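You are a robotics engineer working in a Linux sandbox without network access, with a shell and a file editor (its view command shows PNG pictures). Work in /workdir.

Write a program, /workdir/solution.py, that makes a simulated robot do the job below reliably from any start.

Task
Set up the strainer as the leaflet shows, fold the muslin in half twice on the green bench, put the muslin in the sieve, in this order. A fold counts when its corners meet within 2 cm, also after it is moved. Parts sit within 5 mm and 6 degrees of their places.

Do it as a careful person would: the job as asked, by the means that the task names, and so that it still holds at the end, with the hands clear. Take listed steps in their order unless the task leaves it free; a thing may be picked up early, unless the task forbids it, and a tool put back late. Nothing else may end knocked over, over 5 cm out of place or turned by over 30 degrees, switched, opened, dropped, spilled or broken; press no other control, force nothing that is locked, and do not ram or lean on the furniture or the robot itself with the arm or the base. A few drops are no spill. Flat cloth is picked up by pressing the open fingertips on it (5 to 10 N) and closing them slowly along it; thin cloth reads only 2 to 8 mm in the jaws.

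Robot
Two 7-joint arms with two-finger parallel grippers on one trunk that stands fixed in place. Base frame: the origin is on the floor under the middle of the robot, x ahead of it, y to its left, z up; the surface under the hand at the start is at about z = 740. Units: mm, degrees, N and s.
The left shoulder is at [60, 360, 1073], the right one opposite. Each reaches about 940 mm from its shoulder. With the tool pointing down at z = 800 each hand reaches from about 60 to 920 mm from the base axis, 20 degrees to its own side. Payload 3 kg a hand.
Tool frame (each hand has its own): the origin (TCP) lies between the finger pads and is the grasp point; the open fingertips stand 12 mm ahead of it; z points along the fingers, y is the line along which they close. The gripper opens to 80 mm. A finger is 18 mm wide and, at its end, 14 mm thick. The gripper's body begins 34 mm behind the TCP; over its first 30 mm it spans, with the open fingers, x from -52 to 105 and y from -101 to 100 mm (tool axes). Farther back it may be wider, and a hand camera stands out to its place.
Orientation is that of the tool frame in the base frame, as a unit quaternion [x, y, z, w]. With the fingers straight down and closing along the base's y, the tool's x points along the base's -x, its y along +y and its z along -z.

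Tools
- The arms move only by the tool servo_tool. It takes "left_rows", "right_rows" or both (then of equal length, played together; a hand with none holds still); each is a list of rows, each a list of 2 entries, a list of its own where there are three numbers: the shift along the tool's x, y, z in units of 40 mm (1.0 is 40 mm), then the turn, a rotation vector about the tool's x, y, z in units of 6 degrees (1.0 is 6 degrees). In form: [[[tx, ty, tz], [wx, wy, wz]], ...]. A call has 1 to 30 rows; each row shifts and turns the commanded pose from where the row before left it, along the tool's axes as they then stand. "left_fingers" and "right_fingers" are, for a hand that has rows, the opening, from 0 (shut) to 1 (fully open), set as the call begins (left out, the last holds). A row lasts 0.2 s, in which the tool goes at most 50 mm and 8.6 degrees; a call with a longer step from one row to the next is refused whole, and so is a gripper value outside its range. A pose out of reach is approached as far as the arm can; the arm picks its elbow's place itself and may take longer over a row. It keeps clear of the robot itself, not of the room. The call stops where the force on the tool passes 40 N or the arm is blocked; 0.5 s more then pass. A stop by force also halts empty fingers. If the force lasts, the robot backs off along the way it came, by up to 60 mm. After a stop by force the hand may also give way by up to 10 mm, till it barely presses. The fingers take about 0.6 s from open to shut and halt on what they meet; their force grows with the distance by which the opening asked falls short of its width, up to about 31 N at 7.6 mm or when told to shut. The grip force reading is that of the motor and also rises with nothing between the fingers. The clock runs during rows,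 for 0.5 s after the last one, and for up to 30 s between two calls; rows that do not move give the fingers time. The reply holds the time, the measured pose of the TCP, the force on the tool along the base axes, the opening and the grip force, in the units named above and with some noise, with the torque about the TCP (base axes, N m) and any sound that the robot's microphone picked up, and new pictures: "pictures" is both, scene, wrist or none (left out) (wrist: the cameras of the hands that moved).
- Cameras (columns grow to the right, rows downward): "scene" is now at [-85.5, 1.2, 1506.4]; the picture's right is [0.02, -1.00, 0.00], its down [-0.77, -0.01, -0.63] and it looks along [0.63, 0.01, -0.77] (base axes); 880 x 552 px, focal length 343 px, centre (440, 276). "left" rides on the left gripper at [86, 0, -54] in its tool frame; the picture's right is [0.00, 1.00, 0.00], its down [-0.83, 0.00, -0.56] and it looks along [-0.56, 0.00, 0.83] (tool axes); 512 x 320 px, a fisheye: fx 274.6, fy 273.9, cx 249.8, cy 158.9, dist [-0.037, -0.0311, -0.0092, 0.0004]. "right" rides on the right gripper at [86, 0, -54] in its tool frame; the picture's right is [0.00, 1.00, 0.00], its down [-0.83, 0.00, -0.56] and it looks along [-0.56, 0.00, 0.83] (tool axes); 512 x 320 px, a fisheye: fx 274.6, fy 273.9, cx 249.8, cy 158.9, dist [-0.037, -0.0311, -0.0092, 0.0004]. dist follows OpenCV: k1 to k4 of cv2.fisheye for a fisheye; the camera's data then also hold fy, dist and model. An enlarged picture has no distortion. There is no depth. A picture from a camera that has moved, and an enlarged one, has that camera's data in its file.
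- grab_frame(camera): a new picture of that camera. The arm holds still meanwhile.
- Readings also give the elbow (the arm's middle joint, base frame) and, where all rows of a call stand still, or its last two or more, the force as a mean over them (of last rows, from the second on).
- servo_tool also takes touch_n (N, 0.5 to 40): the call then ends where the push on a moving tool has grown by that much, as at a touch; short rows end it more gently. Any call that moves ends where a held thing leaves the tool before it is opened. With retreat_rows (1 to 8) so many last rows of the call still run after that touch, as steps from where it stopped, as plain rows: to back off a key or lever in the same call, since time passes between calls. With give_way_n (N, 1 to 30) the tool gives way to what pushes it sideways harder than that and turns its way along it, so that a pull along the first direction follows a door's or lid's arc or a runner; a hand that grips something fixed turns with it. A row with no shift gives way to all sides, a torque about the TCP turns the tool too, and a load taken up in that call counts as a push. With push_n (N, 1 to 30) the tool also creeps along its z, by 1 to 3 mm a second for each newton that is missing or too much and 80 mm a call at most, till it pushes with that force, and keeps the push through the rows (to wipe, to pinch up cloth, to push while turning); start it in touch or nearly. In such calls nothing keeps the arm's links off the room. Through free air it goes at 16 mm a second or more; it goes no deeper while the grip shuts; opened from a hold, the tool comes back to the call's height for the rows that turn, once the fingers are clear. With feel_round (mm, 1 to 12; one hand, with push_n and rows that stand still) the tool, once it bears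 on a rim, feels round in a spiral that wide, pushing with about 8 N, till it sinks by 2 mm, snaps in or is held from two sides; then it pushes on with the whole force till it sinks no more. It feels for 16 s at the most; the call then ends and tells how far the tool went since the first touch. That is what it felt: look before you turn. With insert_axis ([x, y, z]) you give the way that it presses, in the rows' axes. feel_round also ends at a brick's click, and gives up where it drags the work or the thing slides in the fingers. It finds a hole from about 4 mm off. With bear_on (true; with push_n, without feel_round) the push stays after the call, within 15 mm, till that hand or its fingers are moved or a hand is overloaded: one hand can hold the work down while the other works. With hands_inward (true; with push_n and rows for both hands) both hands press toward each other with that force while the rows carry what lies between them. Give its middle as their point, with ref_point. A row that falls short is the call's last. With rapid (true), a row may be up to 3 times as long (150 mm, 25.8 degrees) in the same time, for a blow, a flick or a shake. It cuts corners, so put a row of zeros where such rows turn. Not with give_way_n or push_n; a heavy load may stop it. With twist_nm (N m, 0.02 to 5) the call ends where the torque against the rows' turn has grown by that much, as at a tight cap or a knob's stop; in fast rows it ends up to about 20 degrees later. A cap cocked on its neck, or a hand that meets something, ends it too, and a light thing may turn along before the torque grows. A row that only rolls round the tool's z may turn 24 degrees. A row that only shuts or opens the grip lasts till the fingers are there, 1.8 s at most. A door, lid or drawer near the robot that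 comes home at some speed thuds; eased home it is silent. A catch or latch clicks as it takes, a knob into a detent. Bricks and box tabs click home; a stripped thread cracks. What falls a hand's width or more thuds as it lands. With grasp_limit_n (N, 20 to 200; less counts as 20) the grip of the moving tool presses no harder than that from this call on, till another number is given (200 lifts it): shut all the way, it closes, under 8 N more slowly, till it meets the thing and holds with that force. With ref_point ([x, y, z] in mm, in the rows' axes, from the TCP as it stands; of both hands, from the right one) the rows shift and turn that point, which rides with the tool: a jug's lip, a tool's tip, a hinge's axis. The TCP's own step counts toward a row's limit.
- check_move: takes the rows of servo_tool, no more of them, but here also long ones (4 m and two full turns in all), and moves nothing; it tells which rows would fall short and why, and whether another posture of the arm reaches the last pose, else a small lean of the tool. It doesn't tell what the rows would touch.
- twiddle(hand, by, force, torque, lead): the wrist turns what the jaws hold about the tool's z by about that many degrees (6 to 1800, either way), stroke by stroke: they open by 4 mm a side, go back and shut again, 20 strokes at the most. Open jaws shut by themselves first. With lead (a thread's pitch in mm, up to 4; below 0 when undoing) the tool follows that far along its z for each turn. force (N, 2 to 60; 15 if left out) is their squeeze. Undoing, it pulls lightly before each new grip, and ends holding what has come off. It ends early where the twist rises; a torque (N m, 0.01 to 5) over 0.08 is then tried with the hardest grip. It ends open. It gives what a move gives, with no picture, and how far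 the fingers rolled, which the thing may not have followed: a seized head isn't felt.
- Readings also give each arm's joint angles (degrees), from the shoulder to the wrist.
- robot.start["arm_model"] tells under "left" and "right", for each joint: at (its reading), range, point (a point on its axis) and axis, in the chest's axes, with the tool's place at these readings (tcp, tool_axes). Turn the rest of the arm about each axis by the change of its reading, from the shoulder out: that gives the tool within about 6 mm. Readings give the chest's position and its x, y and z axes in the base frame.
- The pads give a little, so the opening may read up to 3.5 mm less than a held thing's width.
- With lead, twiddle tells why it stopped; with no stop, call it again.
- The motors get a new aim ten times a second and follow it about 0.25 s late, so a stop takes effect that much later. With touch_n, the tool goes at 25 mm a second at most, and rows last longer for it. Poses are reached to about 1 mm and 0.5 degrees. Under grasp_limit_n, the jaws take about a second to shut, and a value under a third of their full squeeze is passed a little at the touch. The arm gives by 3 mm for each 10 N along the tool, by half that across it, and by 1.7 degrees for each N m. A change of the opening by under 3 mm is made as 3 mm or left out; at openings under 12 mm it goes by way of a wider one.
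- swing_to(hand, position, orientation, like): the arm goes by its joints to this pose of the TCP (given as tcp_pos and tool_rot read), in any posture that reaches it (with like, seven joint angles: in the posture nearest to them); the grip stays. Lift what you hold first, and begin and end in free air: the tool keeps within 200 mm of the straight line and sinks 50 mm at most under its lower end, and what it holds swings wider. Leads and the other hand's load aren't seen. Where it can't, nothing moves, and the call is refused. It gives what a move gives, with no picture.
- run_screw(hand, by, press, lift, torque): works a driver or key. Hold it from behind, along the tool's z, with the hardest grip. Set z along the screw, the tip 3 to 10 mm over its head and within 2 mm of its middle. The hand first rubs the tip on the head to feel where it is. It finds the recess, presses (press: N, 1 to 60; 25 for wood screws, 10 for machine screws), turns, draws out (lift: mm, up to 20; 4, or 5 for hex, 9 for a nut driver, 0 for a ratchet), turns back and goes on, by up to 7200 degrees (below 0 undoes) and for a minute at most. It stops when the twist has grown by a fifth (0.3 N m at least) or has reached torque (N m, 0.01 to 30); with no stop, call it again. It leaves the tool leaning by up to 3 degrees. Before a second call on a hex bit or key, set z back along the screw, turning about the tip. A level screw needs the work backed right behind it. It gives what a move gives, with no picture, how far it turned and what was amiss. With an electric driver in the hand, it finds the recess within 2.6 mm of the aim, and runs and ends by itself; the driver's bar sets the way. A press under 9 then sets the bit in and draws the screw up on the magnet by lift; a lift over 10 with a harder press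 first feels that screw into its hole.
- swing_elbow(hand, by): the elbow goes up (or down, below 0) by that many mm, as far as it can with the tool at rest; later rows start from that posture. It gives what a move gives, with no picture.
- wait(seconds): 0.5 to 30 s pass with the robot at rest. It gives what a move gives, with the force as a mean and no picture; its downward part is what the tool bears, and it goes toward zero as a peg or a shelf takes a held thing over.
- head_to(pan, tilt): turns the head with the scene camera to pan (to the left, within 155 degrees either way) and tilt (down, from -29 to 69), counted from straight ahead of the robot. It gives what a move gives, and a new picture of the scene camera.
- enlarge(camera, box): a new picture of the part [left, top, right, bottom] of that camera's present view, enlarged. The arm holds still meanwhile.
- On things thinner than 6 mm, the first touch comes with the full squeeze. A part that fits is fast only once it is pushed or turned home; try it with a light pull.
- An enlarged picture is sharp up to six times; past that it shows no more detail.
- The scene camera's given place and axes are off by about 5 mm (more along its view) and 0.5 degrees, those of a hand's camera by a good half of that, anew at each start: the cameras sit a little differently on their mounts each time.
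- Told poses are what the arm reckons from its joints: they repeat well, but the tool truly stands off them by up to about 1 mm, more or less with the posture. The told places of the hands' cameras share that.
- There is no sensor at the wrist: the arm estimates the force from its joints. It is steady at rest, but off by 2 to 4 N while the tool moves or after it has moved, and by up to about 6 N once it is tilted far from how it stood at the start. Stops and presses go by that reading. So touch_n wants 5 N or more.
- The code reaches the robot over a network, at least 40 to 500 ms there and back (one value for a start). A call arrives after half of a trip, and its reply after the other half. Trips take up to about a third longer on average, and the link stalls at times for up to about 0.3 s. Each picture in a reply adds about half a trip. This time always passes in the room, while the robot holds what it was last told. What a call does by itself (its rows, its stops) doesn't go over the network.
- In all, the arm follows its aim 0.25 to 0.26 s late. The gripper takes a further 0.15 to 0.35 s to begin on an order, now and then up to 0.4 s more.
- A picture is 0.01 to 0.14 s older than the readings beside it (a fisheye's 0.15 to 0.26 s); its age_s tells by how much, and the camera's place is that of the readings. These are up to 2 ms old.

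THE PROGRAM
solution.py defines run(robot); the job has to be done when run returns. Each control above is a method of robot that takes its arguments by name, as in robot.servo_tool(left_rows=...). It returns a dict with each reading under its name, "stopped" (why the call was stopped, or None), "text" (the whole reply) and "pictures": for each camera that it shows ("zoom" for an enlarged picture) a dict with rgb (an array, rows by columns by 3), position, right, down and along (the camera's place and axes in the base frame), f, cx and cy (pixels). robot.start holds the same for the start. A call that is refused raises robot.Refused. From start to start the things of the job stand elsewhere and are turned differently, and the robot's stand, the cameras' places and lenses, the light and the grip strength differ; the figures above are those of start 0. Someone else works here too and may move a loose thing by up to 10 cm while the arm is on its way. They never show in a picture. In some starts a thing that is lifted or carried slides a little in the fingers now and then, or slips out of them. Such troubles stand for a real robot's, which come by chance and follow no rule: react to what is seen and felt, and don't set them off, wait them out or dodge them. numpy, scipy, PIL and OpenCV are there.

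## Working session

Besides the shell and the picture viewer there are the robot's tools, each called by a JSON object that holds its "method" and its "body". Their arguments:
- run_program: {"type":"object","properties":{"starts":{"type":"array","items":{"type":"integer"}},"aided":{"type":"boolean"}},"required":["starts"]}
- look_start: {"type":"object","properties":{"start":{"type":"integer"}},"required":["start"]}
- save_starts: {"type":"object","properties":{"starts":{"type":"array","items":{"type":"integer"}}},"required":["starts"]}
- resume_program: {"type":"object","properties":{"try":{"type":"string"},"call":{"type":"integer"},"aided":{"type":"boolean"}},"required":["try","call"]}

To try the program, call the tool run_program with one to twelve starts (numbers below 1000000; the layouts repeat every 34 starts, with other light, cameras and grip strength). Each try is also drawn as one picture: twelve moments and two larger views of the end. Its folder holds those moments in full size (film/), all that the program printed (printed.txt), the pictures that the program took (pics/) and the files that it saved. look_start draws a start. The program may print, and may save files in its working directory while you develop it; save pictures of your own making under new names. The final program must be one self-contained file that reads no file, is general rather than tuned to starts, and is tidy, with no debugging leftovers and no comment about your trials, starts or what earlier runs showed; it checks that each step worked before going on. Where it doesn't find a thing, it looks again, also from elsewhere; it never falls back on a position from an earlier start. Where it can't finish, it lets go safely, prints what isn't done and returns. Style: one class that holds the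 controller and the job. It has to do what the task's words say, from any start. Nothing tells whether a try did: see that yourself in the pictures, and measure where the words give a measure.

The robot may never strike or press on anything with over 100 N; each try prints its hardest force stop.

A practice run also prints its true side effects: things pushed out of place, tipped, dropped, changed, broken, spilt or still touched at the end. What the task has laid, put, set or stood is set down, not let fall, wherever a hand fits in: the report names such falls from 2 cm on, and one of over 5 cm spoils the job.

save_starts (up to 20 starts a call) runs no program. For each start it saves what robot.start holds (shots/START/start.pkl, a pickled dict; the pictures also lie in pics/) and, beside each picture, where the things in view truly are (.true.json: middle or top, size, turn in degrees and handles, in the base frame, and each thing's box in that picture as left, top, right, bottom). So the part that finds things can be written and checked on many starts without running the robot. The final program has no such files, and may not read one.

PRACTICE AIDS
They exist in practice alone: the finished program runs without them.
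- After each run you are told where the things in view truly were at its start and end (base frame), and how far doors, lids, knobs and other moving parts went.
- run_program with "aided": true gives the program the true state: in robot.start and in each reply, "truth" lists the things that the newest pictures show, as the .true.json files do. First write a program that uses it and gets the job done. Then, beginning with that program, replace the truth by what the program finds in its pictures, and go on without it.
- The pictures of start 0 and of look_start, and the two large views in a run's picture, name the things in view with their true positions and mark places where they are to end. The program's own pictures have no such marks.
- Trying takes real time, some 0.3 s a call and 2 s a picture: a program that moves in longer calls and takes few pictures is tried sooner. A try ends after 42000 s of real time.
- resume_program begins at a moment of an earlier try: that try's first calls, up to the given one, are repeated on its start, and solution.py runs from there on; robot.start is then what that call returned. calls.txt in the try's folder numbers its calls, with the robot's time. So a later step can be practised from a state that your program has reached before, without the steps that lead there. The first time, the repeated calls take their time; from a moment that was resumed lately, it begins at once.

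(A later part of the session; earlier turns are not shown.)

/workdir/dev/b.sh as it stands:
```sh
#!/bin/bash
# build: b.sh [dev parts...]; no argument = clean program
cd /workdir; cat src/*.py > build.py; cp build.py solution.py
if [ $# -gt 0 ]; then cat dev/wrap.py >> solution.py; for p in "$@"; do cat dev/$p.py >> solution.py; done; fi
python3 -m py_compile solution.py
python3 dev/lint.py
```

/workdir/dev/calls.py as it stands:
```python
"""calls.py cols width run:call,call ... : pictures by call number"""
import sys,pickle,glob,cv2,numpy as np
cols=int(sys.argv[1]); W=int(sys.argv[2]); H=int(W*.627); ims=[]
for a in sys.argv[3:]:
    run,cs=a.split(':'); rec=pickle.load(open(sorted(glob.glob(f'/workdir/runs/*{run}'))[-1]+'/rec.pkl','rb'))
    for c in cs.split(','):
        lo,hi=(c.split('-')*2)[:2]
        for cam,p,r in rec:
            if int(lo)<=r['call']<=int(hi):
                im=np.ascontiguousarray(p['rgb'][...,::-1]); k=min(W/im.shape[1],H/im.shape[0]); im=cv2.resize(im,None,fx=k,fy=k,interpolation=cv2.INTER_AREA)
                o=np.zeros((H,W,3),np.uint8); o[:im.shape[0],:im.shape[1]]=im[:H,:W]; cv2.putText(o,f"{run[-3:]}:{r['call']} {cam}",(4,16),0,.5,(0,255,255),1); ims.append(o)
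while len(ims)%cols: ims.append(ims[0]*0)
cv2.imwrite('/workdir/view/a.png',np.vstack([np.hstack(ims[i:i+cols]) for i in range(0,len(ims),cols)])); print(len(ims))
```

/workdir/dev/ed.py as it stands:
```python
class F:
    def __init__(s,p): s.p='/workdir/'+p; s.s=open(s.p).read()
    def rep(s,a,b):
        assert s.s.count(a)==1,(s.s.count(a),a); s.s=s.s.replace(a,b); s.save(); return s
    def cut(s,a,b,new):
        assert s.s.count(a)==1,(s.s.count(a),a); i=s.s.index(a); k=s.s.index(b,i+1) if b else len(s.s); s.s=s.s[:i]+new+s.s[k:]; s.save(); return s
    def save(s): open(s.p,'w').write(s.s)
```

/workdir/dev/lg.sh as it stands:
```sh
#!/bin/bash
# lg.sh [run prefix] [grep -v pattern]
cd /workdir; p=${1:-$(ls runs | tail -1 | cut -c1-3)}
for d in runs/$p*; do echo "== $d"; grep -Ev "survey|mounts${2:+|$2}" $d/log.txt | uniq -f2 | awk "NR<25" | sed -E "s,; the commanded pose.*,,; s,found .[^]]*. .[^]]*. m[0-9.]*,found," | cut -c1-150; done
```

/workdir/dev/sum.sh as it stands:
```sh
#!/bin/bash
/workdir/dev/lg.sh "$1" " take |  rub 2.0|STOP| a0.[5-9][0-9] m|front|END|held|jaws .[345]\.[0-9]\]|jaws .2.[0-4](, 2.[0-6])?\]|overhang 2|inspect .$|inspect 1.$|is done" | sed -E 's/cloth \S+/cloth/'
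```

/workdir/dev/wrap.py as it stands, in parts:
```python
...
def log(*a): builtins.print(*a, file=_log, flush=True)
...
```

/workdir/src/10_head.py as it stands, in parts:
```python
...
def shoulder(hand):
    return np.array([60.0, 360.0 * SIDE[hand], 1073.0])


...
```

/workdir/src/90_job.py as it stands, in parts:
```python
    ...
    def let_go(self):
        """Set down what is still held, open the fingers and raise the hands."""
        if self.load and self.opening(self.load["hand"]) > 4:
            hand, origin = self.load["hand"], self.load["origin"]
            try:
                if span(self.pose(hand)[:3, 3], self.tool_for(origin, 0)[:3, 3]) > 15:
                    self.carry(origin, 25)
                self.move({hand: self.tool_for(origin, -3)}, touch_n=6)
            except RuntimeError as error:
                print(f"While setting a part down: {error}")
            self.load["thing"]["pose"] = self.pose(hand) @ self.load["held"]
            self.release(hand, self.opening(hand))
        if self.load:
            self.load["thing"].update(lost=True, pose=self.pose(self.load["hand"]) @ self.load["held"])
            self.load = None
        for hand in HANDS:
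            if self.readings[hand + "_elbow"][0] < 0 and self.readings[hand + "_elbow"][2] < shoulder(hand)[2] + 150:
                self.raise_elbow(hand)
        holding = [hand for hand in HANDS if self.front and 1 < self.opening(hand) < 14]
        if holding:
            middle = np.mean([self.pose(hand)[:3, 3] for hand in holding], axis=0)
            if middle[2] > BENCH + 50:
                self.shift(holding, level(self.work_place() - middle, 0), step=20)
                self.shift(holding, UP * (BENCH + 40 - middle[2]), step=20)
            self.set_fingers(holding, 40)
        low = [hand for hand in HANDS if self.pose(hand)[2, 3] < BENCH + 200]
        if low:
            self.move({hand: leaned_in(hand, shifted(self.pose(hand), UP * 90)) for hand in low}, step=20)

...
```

{"method": "run_program", "body": {"starts": [1003,1004,1005,1006,1007,1008,1023,1024,1025,1026]}}

```text
start 1003: the program ran to its end; ended at 489 s after 268 calls; force stops 0; side effects: none; picture: runs/108_start1003/film.png
truly, at the start (base frame, mm): straining tub middle [714.0, -378.0, 777.0], turned 173.0 degrees; wooden bearer middle [467.0, 350.0, 759.0], turned -103.0 degrees; wooden bearer middle [484.0, 15.0, 759.0], turned 92.0 degrees; wooden bearer middle [539.0, -359.0, 759.0], turned -83.0 degrees; sieve middle [693.0, 363.0, 758.0], turned 57.0 degrees; muslin middle [667.0, -47.0, 750.0], its own corners [[517.0, 48.0, 741.0], [574.0, -186.0, 741.0], [784.0, -143.0, 741.0], [759.0, 102.0, 741.0]], 57% lying open; green bench top [770.0, -50.0, 740.0], turned -90.0 degrees; sieve top [693.0, 363.0, 744.0], turned 57.0 degrees
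truly, at the end (base frame, mm): straining tub middle [712.0, -379.0, 777.0], turned 172.0 degrees; wooden bearer middle [712.0, -379.0, 814.0], turned 172.0 degrees; wooden bearer middle [702.0, -454.0, 814.0], turned -8.0 degrees; wooden bearer middle [723.0, -305.0, 814.0], turned -8.0 degrees; sieve middle [713.0, -379.0, 841.0], turned -8.0 degrees; muslin middle [730.0, -401.0, 831.0], its own corners [[777.0, -489.0, 832.0], [780.0, -488.0, 831.0], [782.0, -491.0, 830.0], [777.0, -491.0, 828.0]], 27% lying open; green bench top [770.0, -50.0, 740.0], turned -90.0 degrees; sieve top [713.0, -379.0, 827.0], turned 172.0 degrees

start 1004: the program ran to its end; ended at 575 s after 295 calls; force stops 0; side effects: none; picture: runs/108_start1004/film.png
truly, at the start (base frame, mm): straining tub middle [586.0, -374.0, 777.0], turned 108.0 degrees; wooden bearer middle [333.0, -21.0, 759.0], turned -90.0 degrees; wooden bearer middle [391.0, -56.0, 759.0], turned -89.0 degrees; wooden bearer middle [363.0, -387.0, 759.0], turned -83.0 degrees; sieve middle [597.0, 410.0, 758.0], turned -31.0 degrees; muslin middle [567.0, -47.0, 750.0], its own corners [[417.0, 48.0, 741.0], [474.0, -187.0, 741.0], [684.0, -143.0, 741.0], [659.0, 102.0, 741.0]], 57% lying open; green bench top [670.0, -50.0, 740.0], turned -90.0 degrees; sieve top [597.0, 410.0, 744.0], turned -31.0 degrees; leaflet middle [876.0, -16.0, 873.0], turned -92.0 degrees
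truly, at the end (base frame, mm): straining tub middle [587.0, -375.0, 777.0], turned 107.0 degrees; wooden bearer middle [587.0, -375.0, 814.0], turned -73.0 degrees; wooden bearer middle [658.0, -353.0, 814.0], turned -73.0 degrees; wooden bearer middle [516.0, -396.0, 814.0], turned 107.0 degrees; sieve middle [587.0, -375.0, 841.0], turned -73.0 degrees; muslin middle [571.0, -394.0, 831.0], its own corners [[510.0, -477.0, 831.0], [512.0, -476.0, 830.0], [513.0, -482.0, 829.0], [514.0, -480.0, 828.0]], 27% lying open; green bench top [670.0, -50.0, 740.0], turned -90.0 degrees; sieve top [587.0, -375.0, 827.0], turned 107.0 degrees

start 1005: the program ran to its end; ended at 562 s after 235 calls; force stops 0; side effects: none; picture: runs/108_start1005/film.png
truly, at the start (base frame, mm): straining tub middle [581.0, -318.0, 777.0], turned 30.0 degrees; wooden bearer middle [409.0, 352.0, 759.0], turned -81.0 degrees; wooden bearer middle [377.0, 52.0, 759.0], turned -87.0 degrees; wooden bearer middle [348.0, -301.0, 759.0], turned -88.0 degrees; sieve middle [628.0, 408.0, 758.0], turned 91.0 degrees; muslin middle [567.0, 53.0, 750.0], its own corners [[417.0, 148.0, 741.0], [474.0, -87.0, 741.0], [684.0, -43.0, 741.0], [659.0, 202.0, 741.0]], 57% lying open; green bench top [670.0, 50.0, 740.0], turned -90.0 degrees; sieve top [628.0, 408.0, 744.0], turned 91.0 degrees; leaflet middle [891.0, 126.0, 873.0], turned -86.0 degrees
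truly, at the end (base frame, mm): straining tub middle [581.0, -319.0, 777.0], turned 30.0 degrees; wooden bearer middle [581.0, -319.0, 814.0], turned -150.0 degrees; wooden bearer middle [618.0, -384.0, 814.0], turned -150.0 degrees; wooden bearer middle [544.0, -254.0, 814.0], turned -150.0 degrees; sieve middle [581.0, -318.0, 841.0], turned 30.0 degrees; muslin middle [573.0, -343.0, 831.0], its own corners [[534.0, -435.0, 830.0], [537.0, -438.0, 829.0], [535.0, -440.0, 828.0], [532.0, -436.0, 828.0]], 27% lying open; green bench top [670.0, 50.0, 740.0], turned -90.0 degrees; sieve top [581.0, -318.0, 827.0], turned 30.0 degrees

start 1006: the program ran to its end; ended at 597 s after 292 calls; force stops 0; side effects: none; picture: runs/108_start1006/film.png
truly, at the start (base frame, mm): straining tub middle [715.0, -581.0, 777.0], turned 73.0 degrees; wooden bearer middle [539.0, 190.0, 759.0], turned 107.0 degrees; wooden bearer middle [543.0, -153.0, 759.0], turned 90.0 degrees; wooden bearer middle [518.0, -460.0, 759.0], turned -93.0 degrees; sieve middle [778.0, 217.0, 758.0], turned -154.0 degrees; muslin middle [717.0, -147.0, 750.0], its own corners [[567.0, -52.0, 741.0], [624.0, -287.0, 741.0], [834.0, -244.0, 741.0], [809.0, 2.0, 741.0]], 57% lying open; green bench top [820.0, -150.0, 740.0], turned -90.0 degrees; sieve top [778.0, 217.0, 744.0], turned -154.0 degrees
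truly, at the end (base frame, mm): straining tub middle [715.0, -581.0, 777.0], turned 74.0 degrees; wooden bearer middle [715.0, -582.0, 814.0], turned 74.0 degrees; wooden bearer middle [787.0, -603.0, 814.0], turned 74.0 degrees; wooden bearer middle [643.0, -560.0, 814.0], turned -106.0 degrees; sieve middle [715.0, -582.0, 841.0], turned 163.0 degrees; muslin middle [742.0, -571.0, 832.0], its own corners [[836.0, -533.0, 833.0], [840.0, -531.0, 832.0], [841.0, -536.0, 829.0], [836.0, -543.0, 828.0]], 27% lying open; green bench top [820.0, -150.0, 740.0], turned -90.0 degrees; sieve top [715.0, -582.0, 827.0], turned 73.0 degrees

start 1007: the program ran to its end; ended at 676 s after 339 calls; force stops 0; side effects: none; picture: runs/108_start1007/film.png
truly, at the start (base frame, mm): straining tub middle [790.0, -481.0, 777.0], turned -91.0 degrees; wooden bearer middle [487.0, 302.0, 759.0], turned 90.0 degrees; wooden bearer middle [514.0, -133.0, 759.0], turned 105.0 degrees; wooden bearer middle [558.0, -467.0, 759.0], turned 102.0 degrees; sieve middle [679.0, 256.0, 758.0], turned 58.0 degrees; muslin middle [717.0, -97.0, 750.0], its own corners [[567.0, -2.0, 741.0], [624.0, -236.0, 741.0], [834.0, -193.0, 741.0], [809.0, 52.0, 741.0]], 57% lying open; green bench top [820.0, -100.0, 740.0], turned -90.0 degrees; sieve top [679.0, 256.0, 744.0], turned 58.0 degrees
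truly, at the end (base frame, mm): straining tub middle [790.0, -481.0, 777.0], turned -91.0 degrees; wooden bearer middle [790.0, -480.0, 814.0], turned 89.0 degrees; wooden bearer middle [866.0, -482.0, 814.0], turned -91.0 degrees; wooden bearer middle [714.0, -478.0, 814.0], turned 89.0 degrees; sieve middle [790.0, -481.0, 841.0], turned -2.0 degrees; muslin middle [820.0, -466.0, 832.0], its own corners [[899.0, -408.0, 840.0], [899.0, -406.0, 839.0], [901.0, -406.0, 839.0], [901.0, -407.0, 838.0]], 27% lying open; green bench top [820.0, -100.0, 740.0], turned -90.0 degrees; sieve top [790.0, -481.0, 827.0], turned -92.0 degrees

start 1008: the program ran to its end; ended at 489 s after 247 calls; force stops 0; side effects: none; picture: runs/108_start1008/film.png
truly, at the start (base frame, mm): straining tub middle [737.0, -374.0, 777.0], turned 97.0 degrees; wooden bearer middle [375.0, 400.0, 759.0], turned 87.0 degrees; wooden bearer middle [389.0, 16.0, 759.0], turned -89.0 degrees; wooden bearer middle [397.0, -392.0, 759.0], turned -105.0 degrees; sieve middle [567.0, 302.0, 758.0], turned 12.0 degrees; muslin middle [585.0, -29.0, 741.0], its own corners [[398.0, 86.0, 770.0], [467.0, -223.0, 741.0], [780.0, -142.0, 741.0], [692.0, 169.0, 741.0]], 100% lying open; green bench top [670.0, 0.0, 740.0], turned -90.0 degrees; sieve top [567.0, 302.0, 744.0], turned 12.0 degrees; leaflet middle [858.0, 16.0, 873.0], turned -82.0 degrees
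truly, at the end (base frame, mm): straining tub middle [736.0, -373.0, 777.0], turned 98.0 degrees; wooden bearer middle [735.0, -373.0, 814.0], turned 98.0 degrees; wooden bearer middle [661.0, -383.0, 814.0], turned -81.0 degrees; wooden bearer middle [810.0, -363.0, 814.0], turned -82.0 degrees; sieve middle [736.0, -373.0, 841.0], turned 8.0 degrees; muslin middle [762.0, -379.0, 831.0], its own corners [[850.0, -441.0, 828.0], [845.0, -440.0, 829.0], [843.0, -445.0, 829.0], [835.0, -443.0, 830.0]], 27% lying open; green bench top [670.0, 0.0, 740.0], turned -90.0 degrees; sieve top [736.0, -373.0, 827.0], turned 98.0 degrees

start 1023: the program ran to its end; ended at 481 s after 270 calls; force stops 0; side effects: none; picture: runs/108_start1023/film.png
truly, at the start (base frame, mm): straining tub middle [687.0, -312.0, 777.0], turned 0.0 degrees; wooden bearer middle [439.0, 432.0, 759.0], turned 92.0 degrees; wooden bearer middle [394.0, 100.0, 759.0], turned -91.0 degrees; wooden bearer middle [468.0, -277.0, 759.0], turned -117.0 degrees; sieve middle [609.0, 371.0, 758.0], turned 2.0 degrees; muslin middle [617.0, 53.0, 750.0], its own corners [[467.0, 148.0, 741.0], [524.0, -86.0, 741.0], [734.0, -43.0, 741.0], [709.0, 202.0, 741.0]], 57% lying open; green bench top [720.0, 50.0, 740.0], turned -90.0 degrees; sieve top [609.0, 371.0, 744.0], turned 2.0 degrees; leaflet middle [948.0, 43.0, 873.0], turned -95.0 degrees
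truly, at the end (base frame, mm): straining tub middle [689.0, -313.0, 777.0], turned 0.0 degrees; wooden bearer middle [689.0, -238.0, 814.0], turned 180.0 degrees; wooden bearer middle [689.0, -312.0, 814.0], turned 180.0 degrees; wooden bearer middle [688.0, -388.0, 814.0], turned -180.0 degrees; sieve middle [692.0, -314.0, 841.0], turned -90.0 degrees; muslin middle [705.0, -333.0, 831.0], its own corners [[761.0, -417.0, 831.0], [767.0, -413.0, 830.0], [766.0, -416.0, 829.0], [762.0, -417.0, 828.0]], 27% lying open; green bench top [720.0, 50.0, 740.0], turned -90.0 degrees; sieve top [692.0, -314.0, 827.0], turned 0.0 degrees

start 1024: the program ran to its end; ended at 577 s after 289 calls; force stops 0; side effects: none; picture: runs/108_start1024/film.png
truly, at the start (base frame, mm): straining tub middle [641.0, -323.0, 777.0], turned -108.0 degrees; wooden bearer middle [436.0, 335.0, 759.0], turned -83.0 degrees; wooden bearer middle [413.0, 22.0, 759.0], turned -98.0 degrees; wooden bearer middle [433.0, -307.0, 759.0], turned 92.0 degrees; sieve middle [644.0, 362.0, 758.0], turned 53.0 degrees; muslin middle [664.0, 8.0, 740.0], its own corners [[470.0, 142.0, 741.0], [529.0, -175.0, 741.0], [847.0, -123.0, 741.0], [788.0, 195.0, 741.0]], 100% lying open; green bench top [720.0, 0.0, 740.0], turned -90.0 degrees; sieve top [644.0, 362.0, 744.0], turned 53.0 degrees
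truly, at the end (base frame, mm): straining tub middle [641.0, -323.0, 777.0], turned -108.0 degrees; wooden bearer middle [640.0, -323.0, 814.0], turned -108.0 degrees; wooden bearer middle [712.0, -347.0, 814.0], turned -108.0 degrees; wooden bearer middle [570.0, -299.0, 814.0], turned -109.0 degrees; sieve middle [640.0, -324.0, 841.0], turned 72.0 degrees; muslin middle [653.0, -348.0, 831.0], its own corners [[684.0, -448.0, 829.0], [690.0, -444.0, 829.0], [687.0, -444.0, 829.0], [686.0, -443.0, 828.0]], 27% lying open; green bench top [720.0, 0.0, 740.0], turned -90.0 degrees; sieve top [640.0, -324.0, 827.0], turned -108.0 degrees

start 1025: the program ran to its end; ended at 664 s after 288 calls; force stops 0; side effects: none; picture: runs/108_start1025/film.png
truly, at the start (base frame, mm): straining tub middle [642.0, -455.0, 777.0], turned -106.0 degrees; wooden bearer middle [400.0, 319.0, 759.0], turned 88.0 degrees; wooden bearer middle [382.0, -30.0, 759.0], turned -93.0 degrees; wooden bearer middle [427.0, -324.0, 759.0], turned -79.0 degrees; sieve middle [583.0, 252.0, 758.0], turned 167.0 degrees; muslin middle [567.0, -47.0, 750.0], its own corners [[417.0, 48.0, 741.0], [474.0, -187.0, 741.0], [684.0, -144.0, 741.0], [659.0, 102.0, 741.0]], 57% lying open; green bench top [670.0, -50.0, 740.0], turned -90.0 degrees; sieve top [583.0, 252.0, 744.0], turned 167.0 degrees
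truly, at the end (base frame, mm): straining tub middle [642.0, -455.0, 777.0], turned -106.0 degrees; wooden bearer middle [570.0, -434.0, 814.0], turned 75.0 degrees; wooden bearer middle [714.0, -476.0, 814.0], turned -106.0 degrees; wooden bearer middle [642.0, -455.0, 814.0], turned 74.0 degrees; sieve middle [643.0, -455.0, 841.0], turned 164.0 degrees; muslin middle [652.0, -478.0, 831.0], its own corners [[685.0, -575.0, 830.0], [690.0, -573.0, 830.0], [689.0, -575.0, 829.0], [689.0, -575.0, 828.0]], 27% lying open; green bench top [670.0, -50.0, 740.0], turned -90.0 degrees; sieve top [643.0, -455.0, 827.0], turned -106.0 degrees

start 1026: the program ran to its end; ended at 568 s after 312 calls; force stops 0; side effects: none; picture: runs/108_start1026/film.png
truly, at the start (base frame, mm): straining tub middle [636.0, -352.0, 777.0], turned 82.0 degrees; wooden bearer middle [385.0, 365.0, 759.0], turned 94.0 degrees; wooden bearer middle [385.0, -21.0, 759.0], turned -96.0 degrees; wooden bearer middle [432.0, -399.0, 759.0], turned 93.0 degrees; sieve middle [568.0, 367.0, 758.0], turned -92.0 degrees; muslin middle [550.0, 24.0, 740.0], its own corners [[362.0, 165.0, 741.0], [409.0, -151.0, 741.0], [729.0, -112.0, 741.0], [678.0, 208.0, 741.0]], 100% lying open; green bench top [670.0, 0.0, 740.0], turned -90.0 degrees; sieve top [568.0, 367.0, 744.0], turned -92.0 degrees; leaflet middle [873.0, 77.0, 873.0], turned -80.0 degrees
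truly, at the end (base frame, mm): straining tub middle [635.0, -352.0, 777.0], turned 82.0 degrees; wooden bearer middle [709.0, -363.0, 814.0], turned 82.0 degrees; wooden bearer middle [560.0, -342.0, 814.0], turned -98.0 degrees; wooden bearer middle [635.0, -352.0, 814.0], turned 82.0 degrees; sieve middle [635.0, -352.0, 841.0], turned 172.0 degrees; muslin middle [647.0, -372.0, 831.0], its own corners [[691.0, -462.0, 831.0], [691.0, -462.0, 830.0], [704.0, -462.0, 828.0], [699.0, -463.0, 828.0]], 27% lying open; green bench top [670.0, 0.0, 740.0], turned -90.0 degrees; sieve top [635.0, -352.0, 827.0], turned 82.0 degrees
```

```bash
cd /workdir; dev/sum.sh | grep -Ev "cloth a0.(4[6-9]|2[3-7]) m(1?[0-9]) s(1[0-4]|[0-9]) |overhang 3[0-3]"
```

```text
== runs/108_start1003
== runs/108_start1004
[193 324s]   jaws [2.2, 6.1]
[193 324s] PRINT Setback: the muslin is not in the jaws as it should be
== runs/108_start1005
== runs/108_start1006
[90 163s]   NOT seated [0.1 1.  3.8] [ 0.7 -2.4 -2. ] m0.94
[219 408s]   jaws [2.9, 2.2]
[227 431s] cloth a0.48 m16 s15 
== runs/108_start1007
[34 62s] PRINT Setback: the bearer is not square in the jaws
[80 153s] hunt [ 791. -480.  859.]
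[86 167s]   found TOPPLED [ 762.9 -460.4  793. ] [ 73.1 -17.   -0.4] m0.97
[93 179s] PRINT Setback: the hand met something on its way to the bearer
[143 261s] tip up right [ 528.5 -327.2  756.4] 1
[156 294s] hunt [ 657. -303.  749.]
[162 308s]   found [ 656.6 -273.1  759. ] [0.4 0.  0. ] m0.94
[183 343s]   rub 2.6 [-0.9 -1.   5.2] [ 0.4 -2.5  0.2]
[187 353s]   rub 3.4 [-0.2  0.2  5.3] [ 0.6 -2.7  0.4]
[336 671s] inspect 22
== runs/108_start1008
== runs/108_start1023
== runs/108_start1024
[27 48s] hunt [413.  22. 792.]
[33 62s]   found [414.3  19.7 759. ] [82.2 -0.   0. ] m0.97
[122 216s] hunt [651. 309. 791.]
[128 230s]   found [ 712.2 -346.7  813.9] [71.8 -0.   0. ] m0.97
== runs/108_start1025
[57 112s]   rub 2.6 [-0.9 -0.3  4.5] [ 0.6 -2.3  0. ]
[160 332s]   jaws [6.3, 2.4]
[160 332s] PRINT Setback: the muslin is not in the jaws as it should be
[187 397s]   jaws [2.4, 4.2]
[187 397s] PRINT Setback: the muslin is not in the jaws as it should be
== runs/108_start1026
[135 202s] PRINT Setback: the sieve is not seen in the jaws
[155 240s] PRINT Setback: the tub is not where it was seen
[283 502s]   overhang 34
```

View /workdir/runs/108_start1007/film.png

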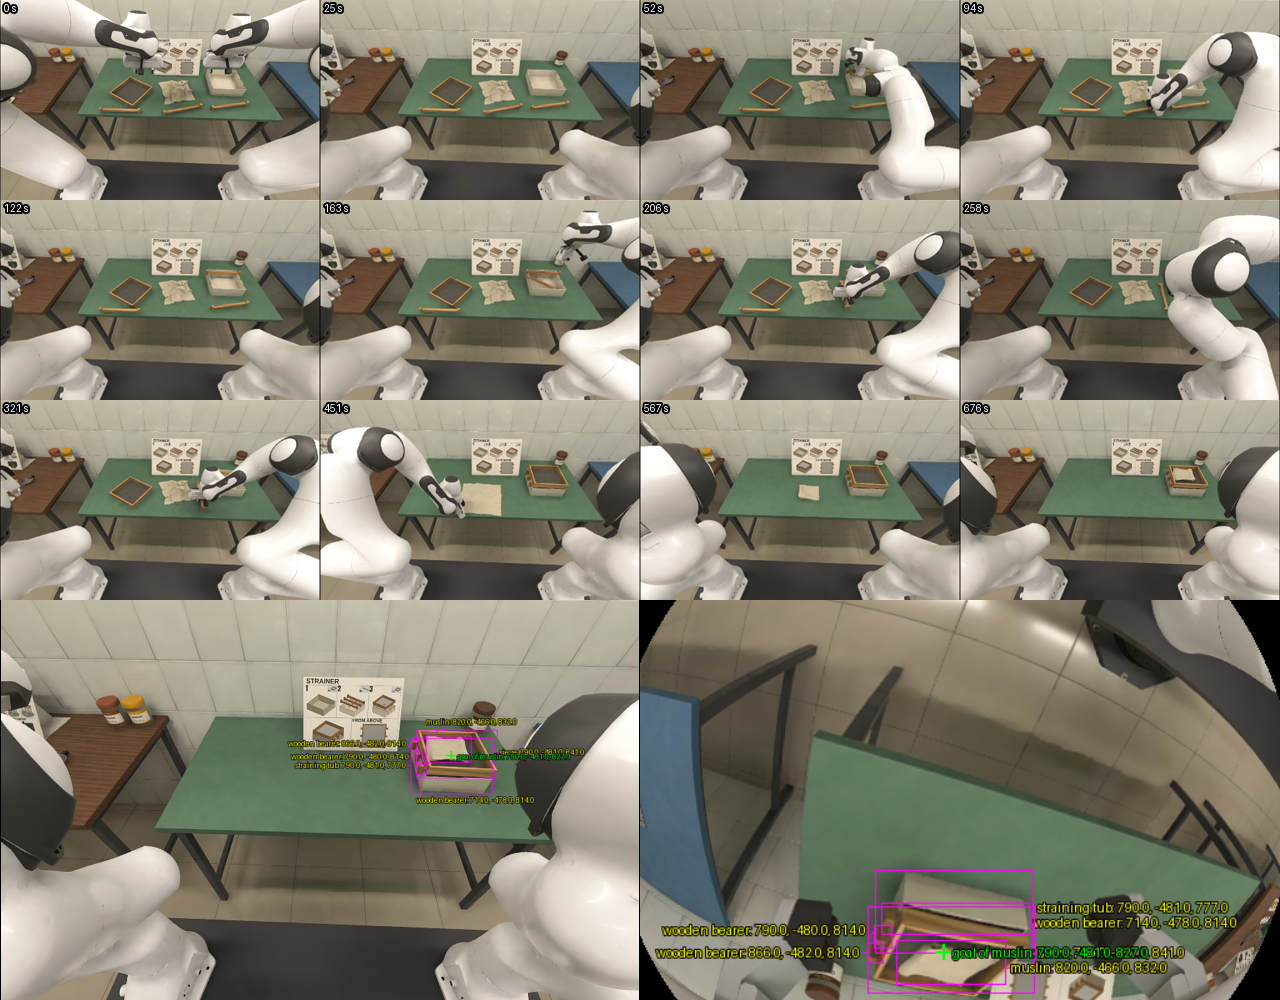

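```bash
cd /workdir; python3 - <<'E'
exec(open('/workdir/dev/ed.py').read())
F('src/90_job.py').rep('''            if self.readings[hand + "_elbow"][0] < 0 and self.readings[hand + "_elbow"][2] < shoulder(hand)[2] + 150:''','''            elbow = self.readings[hand + "_elbow"]
            if elbow[0] < 0 and elbow[2] < shoulder(hand)[2] + 150:''')
E
dev/b.sh full; for s in 1003 1005 1023 1024; do rm -f runs/108_start$s/rec.pkl; done
```

```text
(no output)
```

{"method": "run_program", "body": {"starts": [1027,1028,1029,1030,1031,1032,1033,1034,1035,1036]}}

```text
start 1027: the program ran to its end; ended at 670 s after 306 calls; force stops 0; side effects: none; picture: runs/109_start1027/film.png
truly, at the start (base frame, mm): straining tub middle [584.0, -418.0, 777.0], turned 122.0 degrees; wooden bearer middle [442.0, 334.0, 759.0], turned -94.0 degrees; wooden bearer middle [443.0, -80.0, 759.0], turned -87.0 degrees; wooden bearer middle [623.0, -196.0, 759.0], turned -1.0 degrees; sieve middle [603.0, 349.0, 758.0], turned -90.0 degrees; muslin middle [617.0, 3.0, 750.0], its own corners [[467.0, 98.0, 741.0], [524.0, -137.0, 741.0], [734.0, -94.0, 741.0], [709.0, 152.0, 741.0]], 57% lying open; green bench top [720.0, 0.0, 740.0], turned -90.0 degrees; sieve top [603.0, 349.0, 744.0], turned -90.0 degrees
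truly, at the end (base frame, mm): straining tub middle [584.0, -418.0, 777.0], turned 122.0 degrees; wooden bearer middle [521.0, -457.0, 814.0], turned 122.0 degrees; wooden bearer middle [647.0, -377.0, 814.0], turned 122.0 degrees; wooden bearer middle [584.0, -418.0, 814.0], turned 122.0 degrees; sieve middle [585.0, -419.0, 841.0], turned -58.0 degrees; muslin middle [575.0, -436.0, 831.0], its own corners [[529.0, -527.0, 831.0], [531.0, -528.0, 831.0], [535.0, -537.0, 832.0], [535.0, -536.0, 828.0]], 28% lying open; green bench top [720.0, 0.0, 740.0], turned -90.0 degrees; sieve top [585.0, -419.0, 827.0], turned 122.0 degrees

start 1028: the program ran to its end; ended at 458 s after 252 calls; force stops 0; side effects: none; picture: runs/109_start1028/film.png
truly, at the start (base frame, mm): straining tub middle [562.0, -428.0, 777.0], turned 161.0 degrees; wooden bearer middle [338.0, 210.0, 759.0], turned -85.0 degrees; wooden bearer middle [321.0, -109.0, 759.0], turned -78.0 degrees; wooden bearer middle [312.0, -434.0, 759.0], turned -88.0 degrees; sieve middle [558.0, 233.0, 758.0], turned 116.0 degrees; muslin middle [573.0, -99.0, 740.0], its own corners [[391.0, 51.0, 741.0], [423.0, -270.0, 741.0], [745.0, -245.0, 741.0], [713.0, 77.0, 741.0]], 100% lying open; green bench top [620.0, -100.0, 740.0], turned -90.0 degrees; sieve top [558.0, 233.0, 744.0], turned 116.0 degrees; leaflet middle [853.0, -67.0, 873.0], turned -92.0 degrees
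truly, at the end (base frame, mm): straining tub middle [563.0, -427.0, 777.0], turned 161.0 degrees; wooden bearer middle [564.0, -427.0, 814.0], turned 161.0 degrees; wooden bearer middle [540.0, -498.0, 814.0], turned 161.0 degrees; wooden bearer middle [588.0, -356.0, 814.0], turned -19.0 degrees; sieve middle [566.0, -429.0, 841.0], turned -19.0 degrees; muslin middle [542.0, -434.0, 831.0], its own corners [[444.0, -461.0, 830.0], [447.0, -463.0, 829.0], [442.0, -467.0, 828.0], [443.0, -463.0, 828.0]], 27% lying open; green bench top [620.0, -100.0, 740.0], turned -90.0 degrees; sieve top [566.0, -429.0, 827.0], turned 161.0 degrees

start 1029: the program ran to its end; ended at 495 s after 268 calls; force stops 0; side effects: none; picture: runs/109_start1029/film.png
truly, at the start (base frame, mm): straining tub middle [756.0, -397.0, 777.0], turned 119.0 degrees; wooden bearer middle [452.0, 373.0, 759.0], turned -70.0 degrees; wooden bearer middle [436.0, -8.0, 759.0], turned -96.0 degrees; wooden bearer middle [499.0, -254.0, 759.0], turned -92.0 degrees; sieve middle [667.0, 384.0, 758.0], turned -167.0 degrees; muslin middle [635.0, -10.0, 740.0], its own corners [[459.0, 146.0, 741.0], [479.0, -173.0, 741.0], [802.0, -161.0, 741.0], [781.0, 162.0, 741.0]], 100% lying open; green bench top [720.0, 0.0, 740.0], turned -90.0 degrees; sieve top [667.0, 384.0, 744.0], turned -167.0 degrees
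truly, at the end (base frame, mm): straining tub middle [756.0, -397.0, 777.0], turned 119.0 degrees; wooden bearer middle [692.0, -434.0, 814.0], turned 120.0 degrees; wooden bearer middle [822.0, -360.0, 814.0], turned 119.0 degrees; wooden bearer middle [756.0, -396.0, 814.0], turned 120.0 degrees; sieve middle [755.0, -396.0, 841.0], turned -150.0 degrees; muslin middle [763.0, -371.0, 831.0], its own corners [[802.0, -275.0, 830.0], [801.0, -273.0, 829.0], [806.0, -276.0, 829.0], [810.0, -285.0, 828.0]], 28% lying open; green bench top [720.0, 0.0, 740.0], turned -90.0 degrees; sieve top [755.0, -396.0, 827.0], turned 120.0 degrees

start 1030: the program ran to its end; ended at 538 s after 304 calls; force stops 0; side effects: none; picture: runs/109_start1030/film.png
truly, at the start (base frame, mm): straining tub middle [751.0, -448.0, 777.0], turned 117.0 degrees; wooden bearer middle [489.0, 422.0, 759.0], turned 81.0 degrees; wooden bearer middle [438.0, -5.0, 759.0], turned -91.0 degrees; wooden bearer middle [517.0, -384.0, 759.0], turned 81.0 degrees; sieve middle [687.0, 338.0, 758.0], turned 10.0 degrees; muslin middle [667.0, 3.0, 750.0], its own corners [[517.0, 98.0, 741.0], [574.0, -137.0, 741.0], [784.0, -94.0, 741.0], [759.0, 152.0, 741.0]], 57% lying open; green bench top [770.0, 0.0, 740.0], turned -90.0 degrees; sieve top [687.0, 338.0, 744.0], turned 10.0 degrees
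truly, at the end (base frame, mm): straining tub middle [752.0, -448.0, 777.0], turned 117.0 degrees; wooden bearer middle [685.0, -481.0, 814.0], turned -63.0 degrees; wooden bearer middle [819.0, -413.0, 814.0], turned 117.0 degrees; wooden bearer middle [752.0, -447.0, 814.0], turned -63.0 degrees; sieve middle [752.0, -447.0, 841.0], turned 27.0 degrees; muslin middle [780.0, -445.0, 831.0], its own corners [[879.0, -470.0, 828.0], [879.0, -473.0, 828.0], [881.0, -475.0, 829.0], [878.0, -474.0, 831.0]], 28% lying open; green bench top [770.0, 0.0, 740.0], turned -90.0 degrees; sieve top [752.0, -447.0, 827.0], turned 117.0 degrees

start 1031: the program ran to its end; ended at 752 s after 400 calls; force stops 0; side effects: none; picture: runs/109_start1031/film.png
truly, at the start (base frame, mm): straining tub middle [671.0, -499.0, 777.0], turned 38.0 degrees; wooden bearer middle [420.0, 245.0, 759.0], turned -92.0 degrees; wooden bearer middle [439.0, -148.0, 759.0], turned -85.0 degrees; wooden bearer middle [391.0, -390.0, 759.0], turned -91.0 degrees; sieve middle [612.0, 246.0, 758.0], turned -8.0 degrees; muslin middle [617.0, -97.0, 750.0], its own corners [[467.0, -2.0, 741.0], [524.0, -237.0, 741.0], [734.0, -194.0, 741.0], [709.0, 52.0, 741.0]], 57% lying open; green bench top [720.0, -100.0, 740.0], turned -90.0 degrees; sieve top [612.0, 246.0, 744.0], turned -8.0 degrees
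truly, at the end (base frame, mm): straining tub middle [671.0, -500.0, 777.0], turned 38.0 degrees; wooden bearer middle [624.0, -441.0, 814.0], turned -142.0 degrees; wooden bearer middle [670.0, -500.0, 814.0], turned -142.0 degrees; wooden bearer middle [717.0, -558.0, 814.0], turned -142.0 degrees; sieve middle [672.0, -501.0, 841.0], turned -142.0 degrees; muslin middle [663.0, -526.0, 831.0], its own corners [[635.0, -625.0, 830.0], [641.0, -628.0, 829.0], [639.0, -626.0, 829.0], [640.0, -628.0, 828.0]], 28% lying open; green bench top [720.0, -100.0, 740.0], turned -90.0 degrees; sieve top [672.0, -501.0, 827.0], turned 38.0 degrees

start 1032: the program ran to its end; ended at 912 s after 486 calls; force stops 0; side effects: none; picture: runs/109_start1032/film.png
truly, at the start (base frame, mm): straining tub middle [716.0, -397.0, 777.0], turned 105.0 degrees; wooden bearer middle [519.0, 478.0, 759.0], turned 86.0 degrees; wooden bearer middle [440.0, 102.0, 759.0], turned -93.0 degrees; wooden bearer middle [458.0, -279.0, 759.0], turned -89.0 degrees; sieve middle [716.0, 393.0, 758.0], turned -89.0 degrees; muslin middle [617.0, 53.0, 750.0], its own corners [[467.0, 148.0, 741.0], [524.0, -86.0, 741.0], [734.0, -43.0, 741.0], [709.0, 202.0, 741.0]], 57% lying open; green bench top [720.0, 50.0, 740.0], turned -90.0 degrees; sieve top [716.0, 393.0, 744.0], turned -89.0 degrees; leaflet middle [895.0, -9.0, 873.0], turned -97.0 degrees
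truly, at the end (base frame, mm): straining tub middle [718.0, -397.0, 777.0], turned 105.0 degrees; wooden bearer middle [645.0, -415.0, 814.0], turned 105.0 degrees; wooden bearer middle [717.0, -397.0, 814.0], turned -76.0 degrees; wooden bearer middle [790.0, -378.0, 814.0], turned -75.0 degrees; sieve middle [718.0, -396.0, 841.0], turned -75.0 degrees; muslin middle [586.0, 36.0, 745.0], its own corners [[658.0, -43.0, 744.0], [656.0, -40.0, 743.0], [659.0, -44.0, 742.0], [656.0, -42.0, 741.0]], 27% lying open; green bench top [720.0, 50.0, 740.0], turned -90.0 degrees; sieve top [718.0, -396.0, 827.0], turned 105.0 degrees

start 1033: the program ran to its end; ended at 590 s after 320 calls; force stops 0; side effects: none; picture: runs/109_start1033/film.png
truly, at the start (base frame, mm): straining tub middle [679.0, -366.0, 777.0], turned -99.0 degrees; wooden bearer middle [538.0, 133.0, 759.0], turned 180.0 degrees; wooden bearer middle [407.0, -35.0, 759.0], turned -86.0 degrees; wooden bearer middle [477.0, -306.0, 759.0], turned 80.0 degrees; sieve middle [671.0, 309.0, 758.0], turned -18.0 degrees; muslin middle [617.0, -47.0, 750.0], its own corners [[467.0, 48.0, 741.0], [524.0, -187.0, 741.0], [734.0, -144.0, 741.0], [709.0, 102.0, 741.0]], 57% lying open; green bench top [720.0, -50.0, 740.0], turned -90.0 degrees; sieve top [671.0, 309.0, 744.0], turned -18.0 degrees
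truly, at the end (base frame, mm): straining tub middle [681.0, -367.0, 777.0], turned -99.0 degrees; wooden bearer middle [606.0, -355.0, 814.0], turned -99.0 degrees; wooden bearer middle [754.0, -381.0, 814.0], turned -99.0 degrees; wooden bearer middle [680.0, -369.0, 814.0], turned 81.0 degrees; sieve middle [681.0, -369.0, 841.0], turned -10.0 degrees; muslin middle [688.0, -388.0, 831.0], its own corners [[743.0, -484.0, 830.0], [745.0, -479.0, 829.0], [737.0, -477.0, 829.0], [732.0, -476.0, 828.0]], 27% lying open; green bench top [720.0, -50.0, 740.0], turned -90.0 degrees; sieve top [681.0, -369.0, 827.0], turned -100.0 degrees

start 1034: the program ran to its end; ended at 537 s after 230 calls; force stops 0; side effects: none; picture: runs/109_start1034/film.png
truly, at the start (base frame, mm): straining tub middle [700.0, -488.0, 777.0], turned 85.0 degrees; wooden bearer middle [461.0, 245.0, 759.0], turned -90.0 degrees; wooden bearer middle [452.0, -111.0, 759.0], turned -97.0 degrees; wooden bearer middle [495.0, -473.0, 759.0], turned -88.0 degrees; sieve middle [663.0, 217.0, 758.0], turned -3.0 degrees; muslin middle [667.0, -97.0, 750.0], its own corners [[517.0, -2.0, 741.0], [574.0, -236.0, 741.0], [784.0, -193.0, 741.0], [759.0, 52.0, 741.0]], 57% lying open; green bench top [770.0, -100.0, 740.0], turned -90.0 degrees; sieve top [663.0, 217.0, 744.0], turned -3.0 degrees
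truly, at the end (base frame, mm): straining tub middle [698.0, -488.0, 777.0], turned 85.0 degrees; wooden bearer middle [698.0, -488.0, 814.0], turned -95.0 degrees; wooden bearer middle [773.0, -494.0, 814.0], turned -95.0 degrees; wooden bearer middle [624.0, -482.0, 814.0], turned -95.0 degrees; sieve middle [699.0, -489.0, 841.0], turned -5.0 degrees; muslin middle [720.0, -494.0, 831.0], its own corners [[790.0, -576.0, 828.0], [787.0, -579.0, 828.0], [787.0, -579.0, 829.0], [779.0, -575.0, 830.0]], 27% lying open; green bench top [770.0, -100.0, 740.0], turned -90.0 degrees; sieve top [699.0, -489.0, 827.0], turned 85.0 degrees

start 1035: the program ran to its end; ended at 828 s after 358 calls; force stops 0; side effects: none; picture: runs/109_start1035/film.png
truly, at the start (base frame, mm): straining tub middle [671.0, -527.0, 777.0], turned -173.0 degrees; wooden bearer middle [359.0, 232.0, 759.0], turned 73.0 degrees; wooden bearer middle [317.0, -89.0, 759.0], turned -85.0 degrees; wooden bearer middle [412.0, -539.0, 759.0], turned 56.0 degrees; sieve middle [624.0, 290.0, 758.0], turned -140.0 degrees; muslin middle [517.0, -147.0, 750.0], its own corners [[367.0, -52.0, 741.0], [424.0, -287.0, 741.0], [634.0, -243.0, 741.0], [609.0, 2.0, 741.0]], 57% lying open; green bench top [620.0, -150.0, 740.0], turned -90.0 degrees; sieve top [624.0, 290.0, 744.0], turned -140.0 degrees
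truly, at the end (base frame, mm): straining tub middle [671.0, -526.0, 777.0], turned -174.0 degrees; wooden bearer middle [662.0, -452.0, 814.0], turned 6.0 degrees; wooden bearer middle [678.0, -601.0, 814.0], turned -174.0 degrees; wooden bearer middle [670.0, -526.0, 814.0], turned 6.0 degrees; sieve middle [673.0, -528.0, 841.0], turned 96.0 degrees; muslin middle [692.0, -527.0, 831.0], its own corners [[775.0, -593.0, 828.0], [772.0, -594.0, 828.0], [773.0, -597.0, 829.0], [765.0, -594.0, 830.0]], 26% lying open; green bench top [620.0, -150.0, 740.0], turned -90.0 degrees; sieve top [673.0, -528.0, 827.0], turned -174.0 degrees

start 1036: the program ran to its end; ended at 620 s after 308 calls; force stops 0; side effects: none; picture: runs/109_start1036/film.png
truly, at the start (base frame, mm): straining tub middle [567.0, -339.0, 777.0], turned -53.0 degrees; wooden bearer middle [409.0, 399.0, 759.0], turned 109.0 degrees; wooden bearer middle [365.0, 6.0, 759.0], turned -98.0 degrees; wooden bearer middle [351.0, -391.0, 759.0], turned -91.0 degrees; sieve middle [674.0, 382.0, 758.0], turned -118.0 degrees; muslin middle [567.0, 3.0, 750.0], its own corners [[417.0, 98.0, 741.0], [474.0, -137.0, 741.0], [684.0, -94.0, 741.0], [659.0, 152.0, 741.0]], 57% lying open; green bench top [670.0, 0.0, 740.0], turned -90.0 degrees; sieve top [674.0, 382.0, 744.0], turned -118.0 degrees; leaflet middle [880.0, -14.0, 873.0], turned -86.0 degrees
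truly, at the end (base frame, mm): straining tub middle [567.0, -341.0, 777.0], turned -53.0 degrees; wooden bearer middle [507.0, -385.0, 814.0], turned 127.0 degrees; wooden bearer middle [567.0, -341.0, 814.0], turned 127.0 degrees; wooden bearer middle [628.0, -296.0, 814.0], turned 127.0 degrees; sieve middle [567.0, -342.0, 841.0], turned -54.0 degrees; muslin middle [560.0, -368.0, 831.0], its own corners [[529.0, -465.0, 831.0], [535.0, -467.0, 830.0], [533.0, -469.0, 829.0], [531.0, -466.0, 828.0]], 28% lying open; green bench top [670.0, 0.0, 740.0], turned -90.0 degrees; sieve top [567.0, -342.0, 827.0], turned -54.0 degrees
```

```bash
cd /workdir; dev/sum.sh | grep -Ev "cloth a0.(4[6-9]|2[3-7]) m(1?[0-9]) s(1[0-4]|[0-9]) |overhang 3[0-3]"
```

```text
== runs/109_start1027
[78 154s] hunt [457. 283. 818.]
[84 169s]   found [439.2 327.2 759. ] [-94.1  -0.    0. ] m0.95
[154 295s] hunt [588. 230. 794.]
[160 311s]   found [ 520.1 -457.9  813.9] [-58.   0.  -0.] m0.95
== runs/109_start1028
== runs/109_start1029
[125 194s] hunt [562. 274. 792.]
[131 207s]   found [ 755.3 -397.8  814. ] [-60.6   0.    0. ] m0.93
[202 340s] cloth a0.49 m10 s15 
[222 388s] cloth a0.24 m13 s15 
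== runs/109_start1030
[163 250s]   NOT seated [2.3 1.1 0. ] [0.5 0.  0. ] m0.98
== runs/109_start1031
[78 118s] hunt [419. 246. 784.]
[84 131s]   found [419.9 242.8 759. ] [88.2 -0.  -0. ] m0.96
[103 162s] hunt [449. 151. 817.]
[109 174s]   found TOPPLED [468.6 209.2 749. ] [-92.4   0.    0. ] m0.94
[110 174s] tip up left [437.9  79.9 756.4] -1
[123 206s] hunt [468. 209. 749.]
[129 219s]   found [496.4 207.  759. ] [-93.3   0.    0. ] m0.96
[192 320s] hunt [635. 162. 793.]
[198 334s]   found [ 624.3 -441.3  814. ] [38.4  0.   0. ] m0.94
[205 354s] PRINT Setback: the sieve is not where it was seen
[208 362s] hunt [641. 212. 740.]
[214 375s]   found [ 624.3 -441.3  814. ] [38.4  0.   0. ] m0.94
[248 430s] hunt [682. 183. 792.]
[254 445s]   found [ 624.3 -441.3  814. ] [38.4  0.   0. ] m0.94
== runs/109_start1032
[104 187s] hunt [439. 372. 784.]
[110 201s]   found [439.1 372.8 759. ] [89.6 -0.  -0. ] m0.97
[210 372s] cloth a0.42 m55 s27 
[221 393s] cloth a0.24 m88 s31 
[221 393s] PRINT Setback: there is no room for a hand at the muslin
[223 393s] cloth a0.24 m88 s31 
[227 405s]   posture left [386. 177.] [  13   21   24  146  114   -2 -109]
[256 459s] cloth a0.24 m88 s33 
[256 459s] PRINT Setback: there is no room for a hand at the muslin
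[262 472s]   posture left [393. 186.] [   9   22   27  146  113   -3 -110]
[269 482s] cloth a0.24 m87 s31 
[269 482s] PRINT Setback: there is no room for a hand at the muslin
[272 485s] cloth a0.24 m86 s31 
[276 496s]   posture left [388. 179.] [  12   21   25  146  115   -3 -111]
[305 548s] PRINT Setback: there is no room for a hand at the muslin
[311 560s]   posture left [394. 186.] [  10   21   26  146  112   -2 -109]
[318 570s] cloth a0.26 m79 s28 
[318 570s] PRINT Setback: there is no room for a hand at the muslin
[324 581s]   posture left [392. 183.] [   9   22   27  146  112   -3 -110]
[331 591s] PRINT Setback: there is no room for a hand at the muslin
[337 604s]   posture left [392. 183.] [  10   21   26  146  112   -3 -109]
[344 615s] PRINT Setback: there is no room for a hand at the muslin
[350 628s]   posture left [392. 183.] [  10   22   26  146  112   -3 -108]
[357 638s] PRINT Setback: there is no room for a hand at the muslin
== runs/109_start1033
[56 90s] PRINT Setback: the bearer is not square in the jaws
[66 114s] PRINT Setback: the bearer is not where it was seen
[69 122s] hunt [540. 138. 763.]
[75 135s]   found TOPPLED [541.4 139.  749. ] [ 1. -0.  0.] m0.97
[104 177s] tip up left [411.3 111.5 756.4] 1
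[116 206s] hunt [540. 139. 749.]
[122 220s]   found [540.2 165.9 759. ] [ 1. -0.  0.] m0.94
== runs/109_start1034
== runs/109_start1035
[185 397s]   jaws [2.4, 7.1]
[185 397s] PRINT Setback: the muslin is not in the jaws as it should be
[213 464s]   jaws [4.8, 2.4]
[213 464s] PRINT Setback: the muslin is not in the jaws as it should be
[240 535s]   jaws [2.2, 3.2]
[240 535s] PRINT Setback: the muslin is not in the jaws as it should be
== runs/109_start1036
[93 160s]   rub 2.6 [-1.2 -1.7  5.3] [-0.5 -2.2 -0.6]
[111 194s] PRINT Setback: the sieve is not where it was seen
[114 201s] hunt [674. 382. 740.]
[120 215s]   found [ 566.1 -342.   814. ] [-53.5   0.   -0. ] m0.97
[234 429s]   jaws [2.5, 2.5]
```

```bash
cd /workdir; grep -E "cloth|jaws|Not done" runs/109_start1032/log.txt | awk 'NR<8 || NR>24' | cut -c1-130; python3 - <<'E'
import re
L=[l for l in open('/workdir/runs/109_start1032/log.txt') if ' cloth ' in l]
c=[re.match(r'\[(\d+)',l).group(1) for l in L]
import os; os.system('python3 dev/calls.py 4 320 109_start1032:'+','.join(c[:6]+c[-8:-2]))
E
```

```text
[210 372s] cloth [[465,144],[540,-44],[740,-44],[705,201]] a0.42 m55 s27 
[221 393s] cloth [[372,190],[446,-113],[508,-80],[512,168]] a0.24 m88 s31 
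[223 393s] cloth [[372,190],[446,-113],[508,-80],[511,168]] a0.24 m88 s31 
[234 415s] cloth [[376,194],[446,-116],[737,-43],[684,244]] a0.90 m20 s10 
[245 438s] cloth [[386,198],[444,-114],[743,-44],[696,216]] a0.85 m33 s14 
[256 459s] cloth [[377,194],[442,-112],[504,-88],[515,170]] a0.24 m88 s33 
[258 459s] cloth [[377,196],[446,-114],[742,-44],[689,234]] a0.90 m23 s15 
[400 716s] cloth [[374,190],[386,-121],[700,-121],[688,194]] a0.93 m11 s12 
[411 736s] cloth [[382,200],[382,-115],[695,-124],[692,190]] a0.93 m12 s11 
[424 760s] cloth [[384,192],[386,-120],[702,-111],[696,202]] a0.93 m10 s10 
[438 787s] cloth [[382,198],[382,-116],[693,-128],[698,187]] a0.93 m11 s9 
[449 808s] cloth [[378,192],[377,-124],[692,-128],[695,188]] a0.95 m6 s11 
[458 833s]   jaws [2.2, 2.2]
[467 858s] cloth [[354,114],[334,-42],[656,-42],[662,117]] a0.38 m14 s6 
[481 894s]   jaws [2.2]
[485 911s] PRINT Not done: fold the muslin twice and put it in the sieve; see the muslin lie folded in the sieve
12
```

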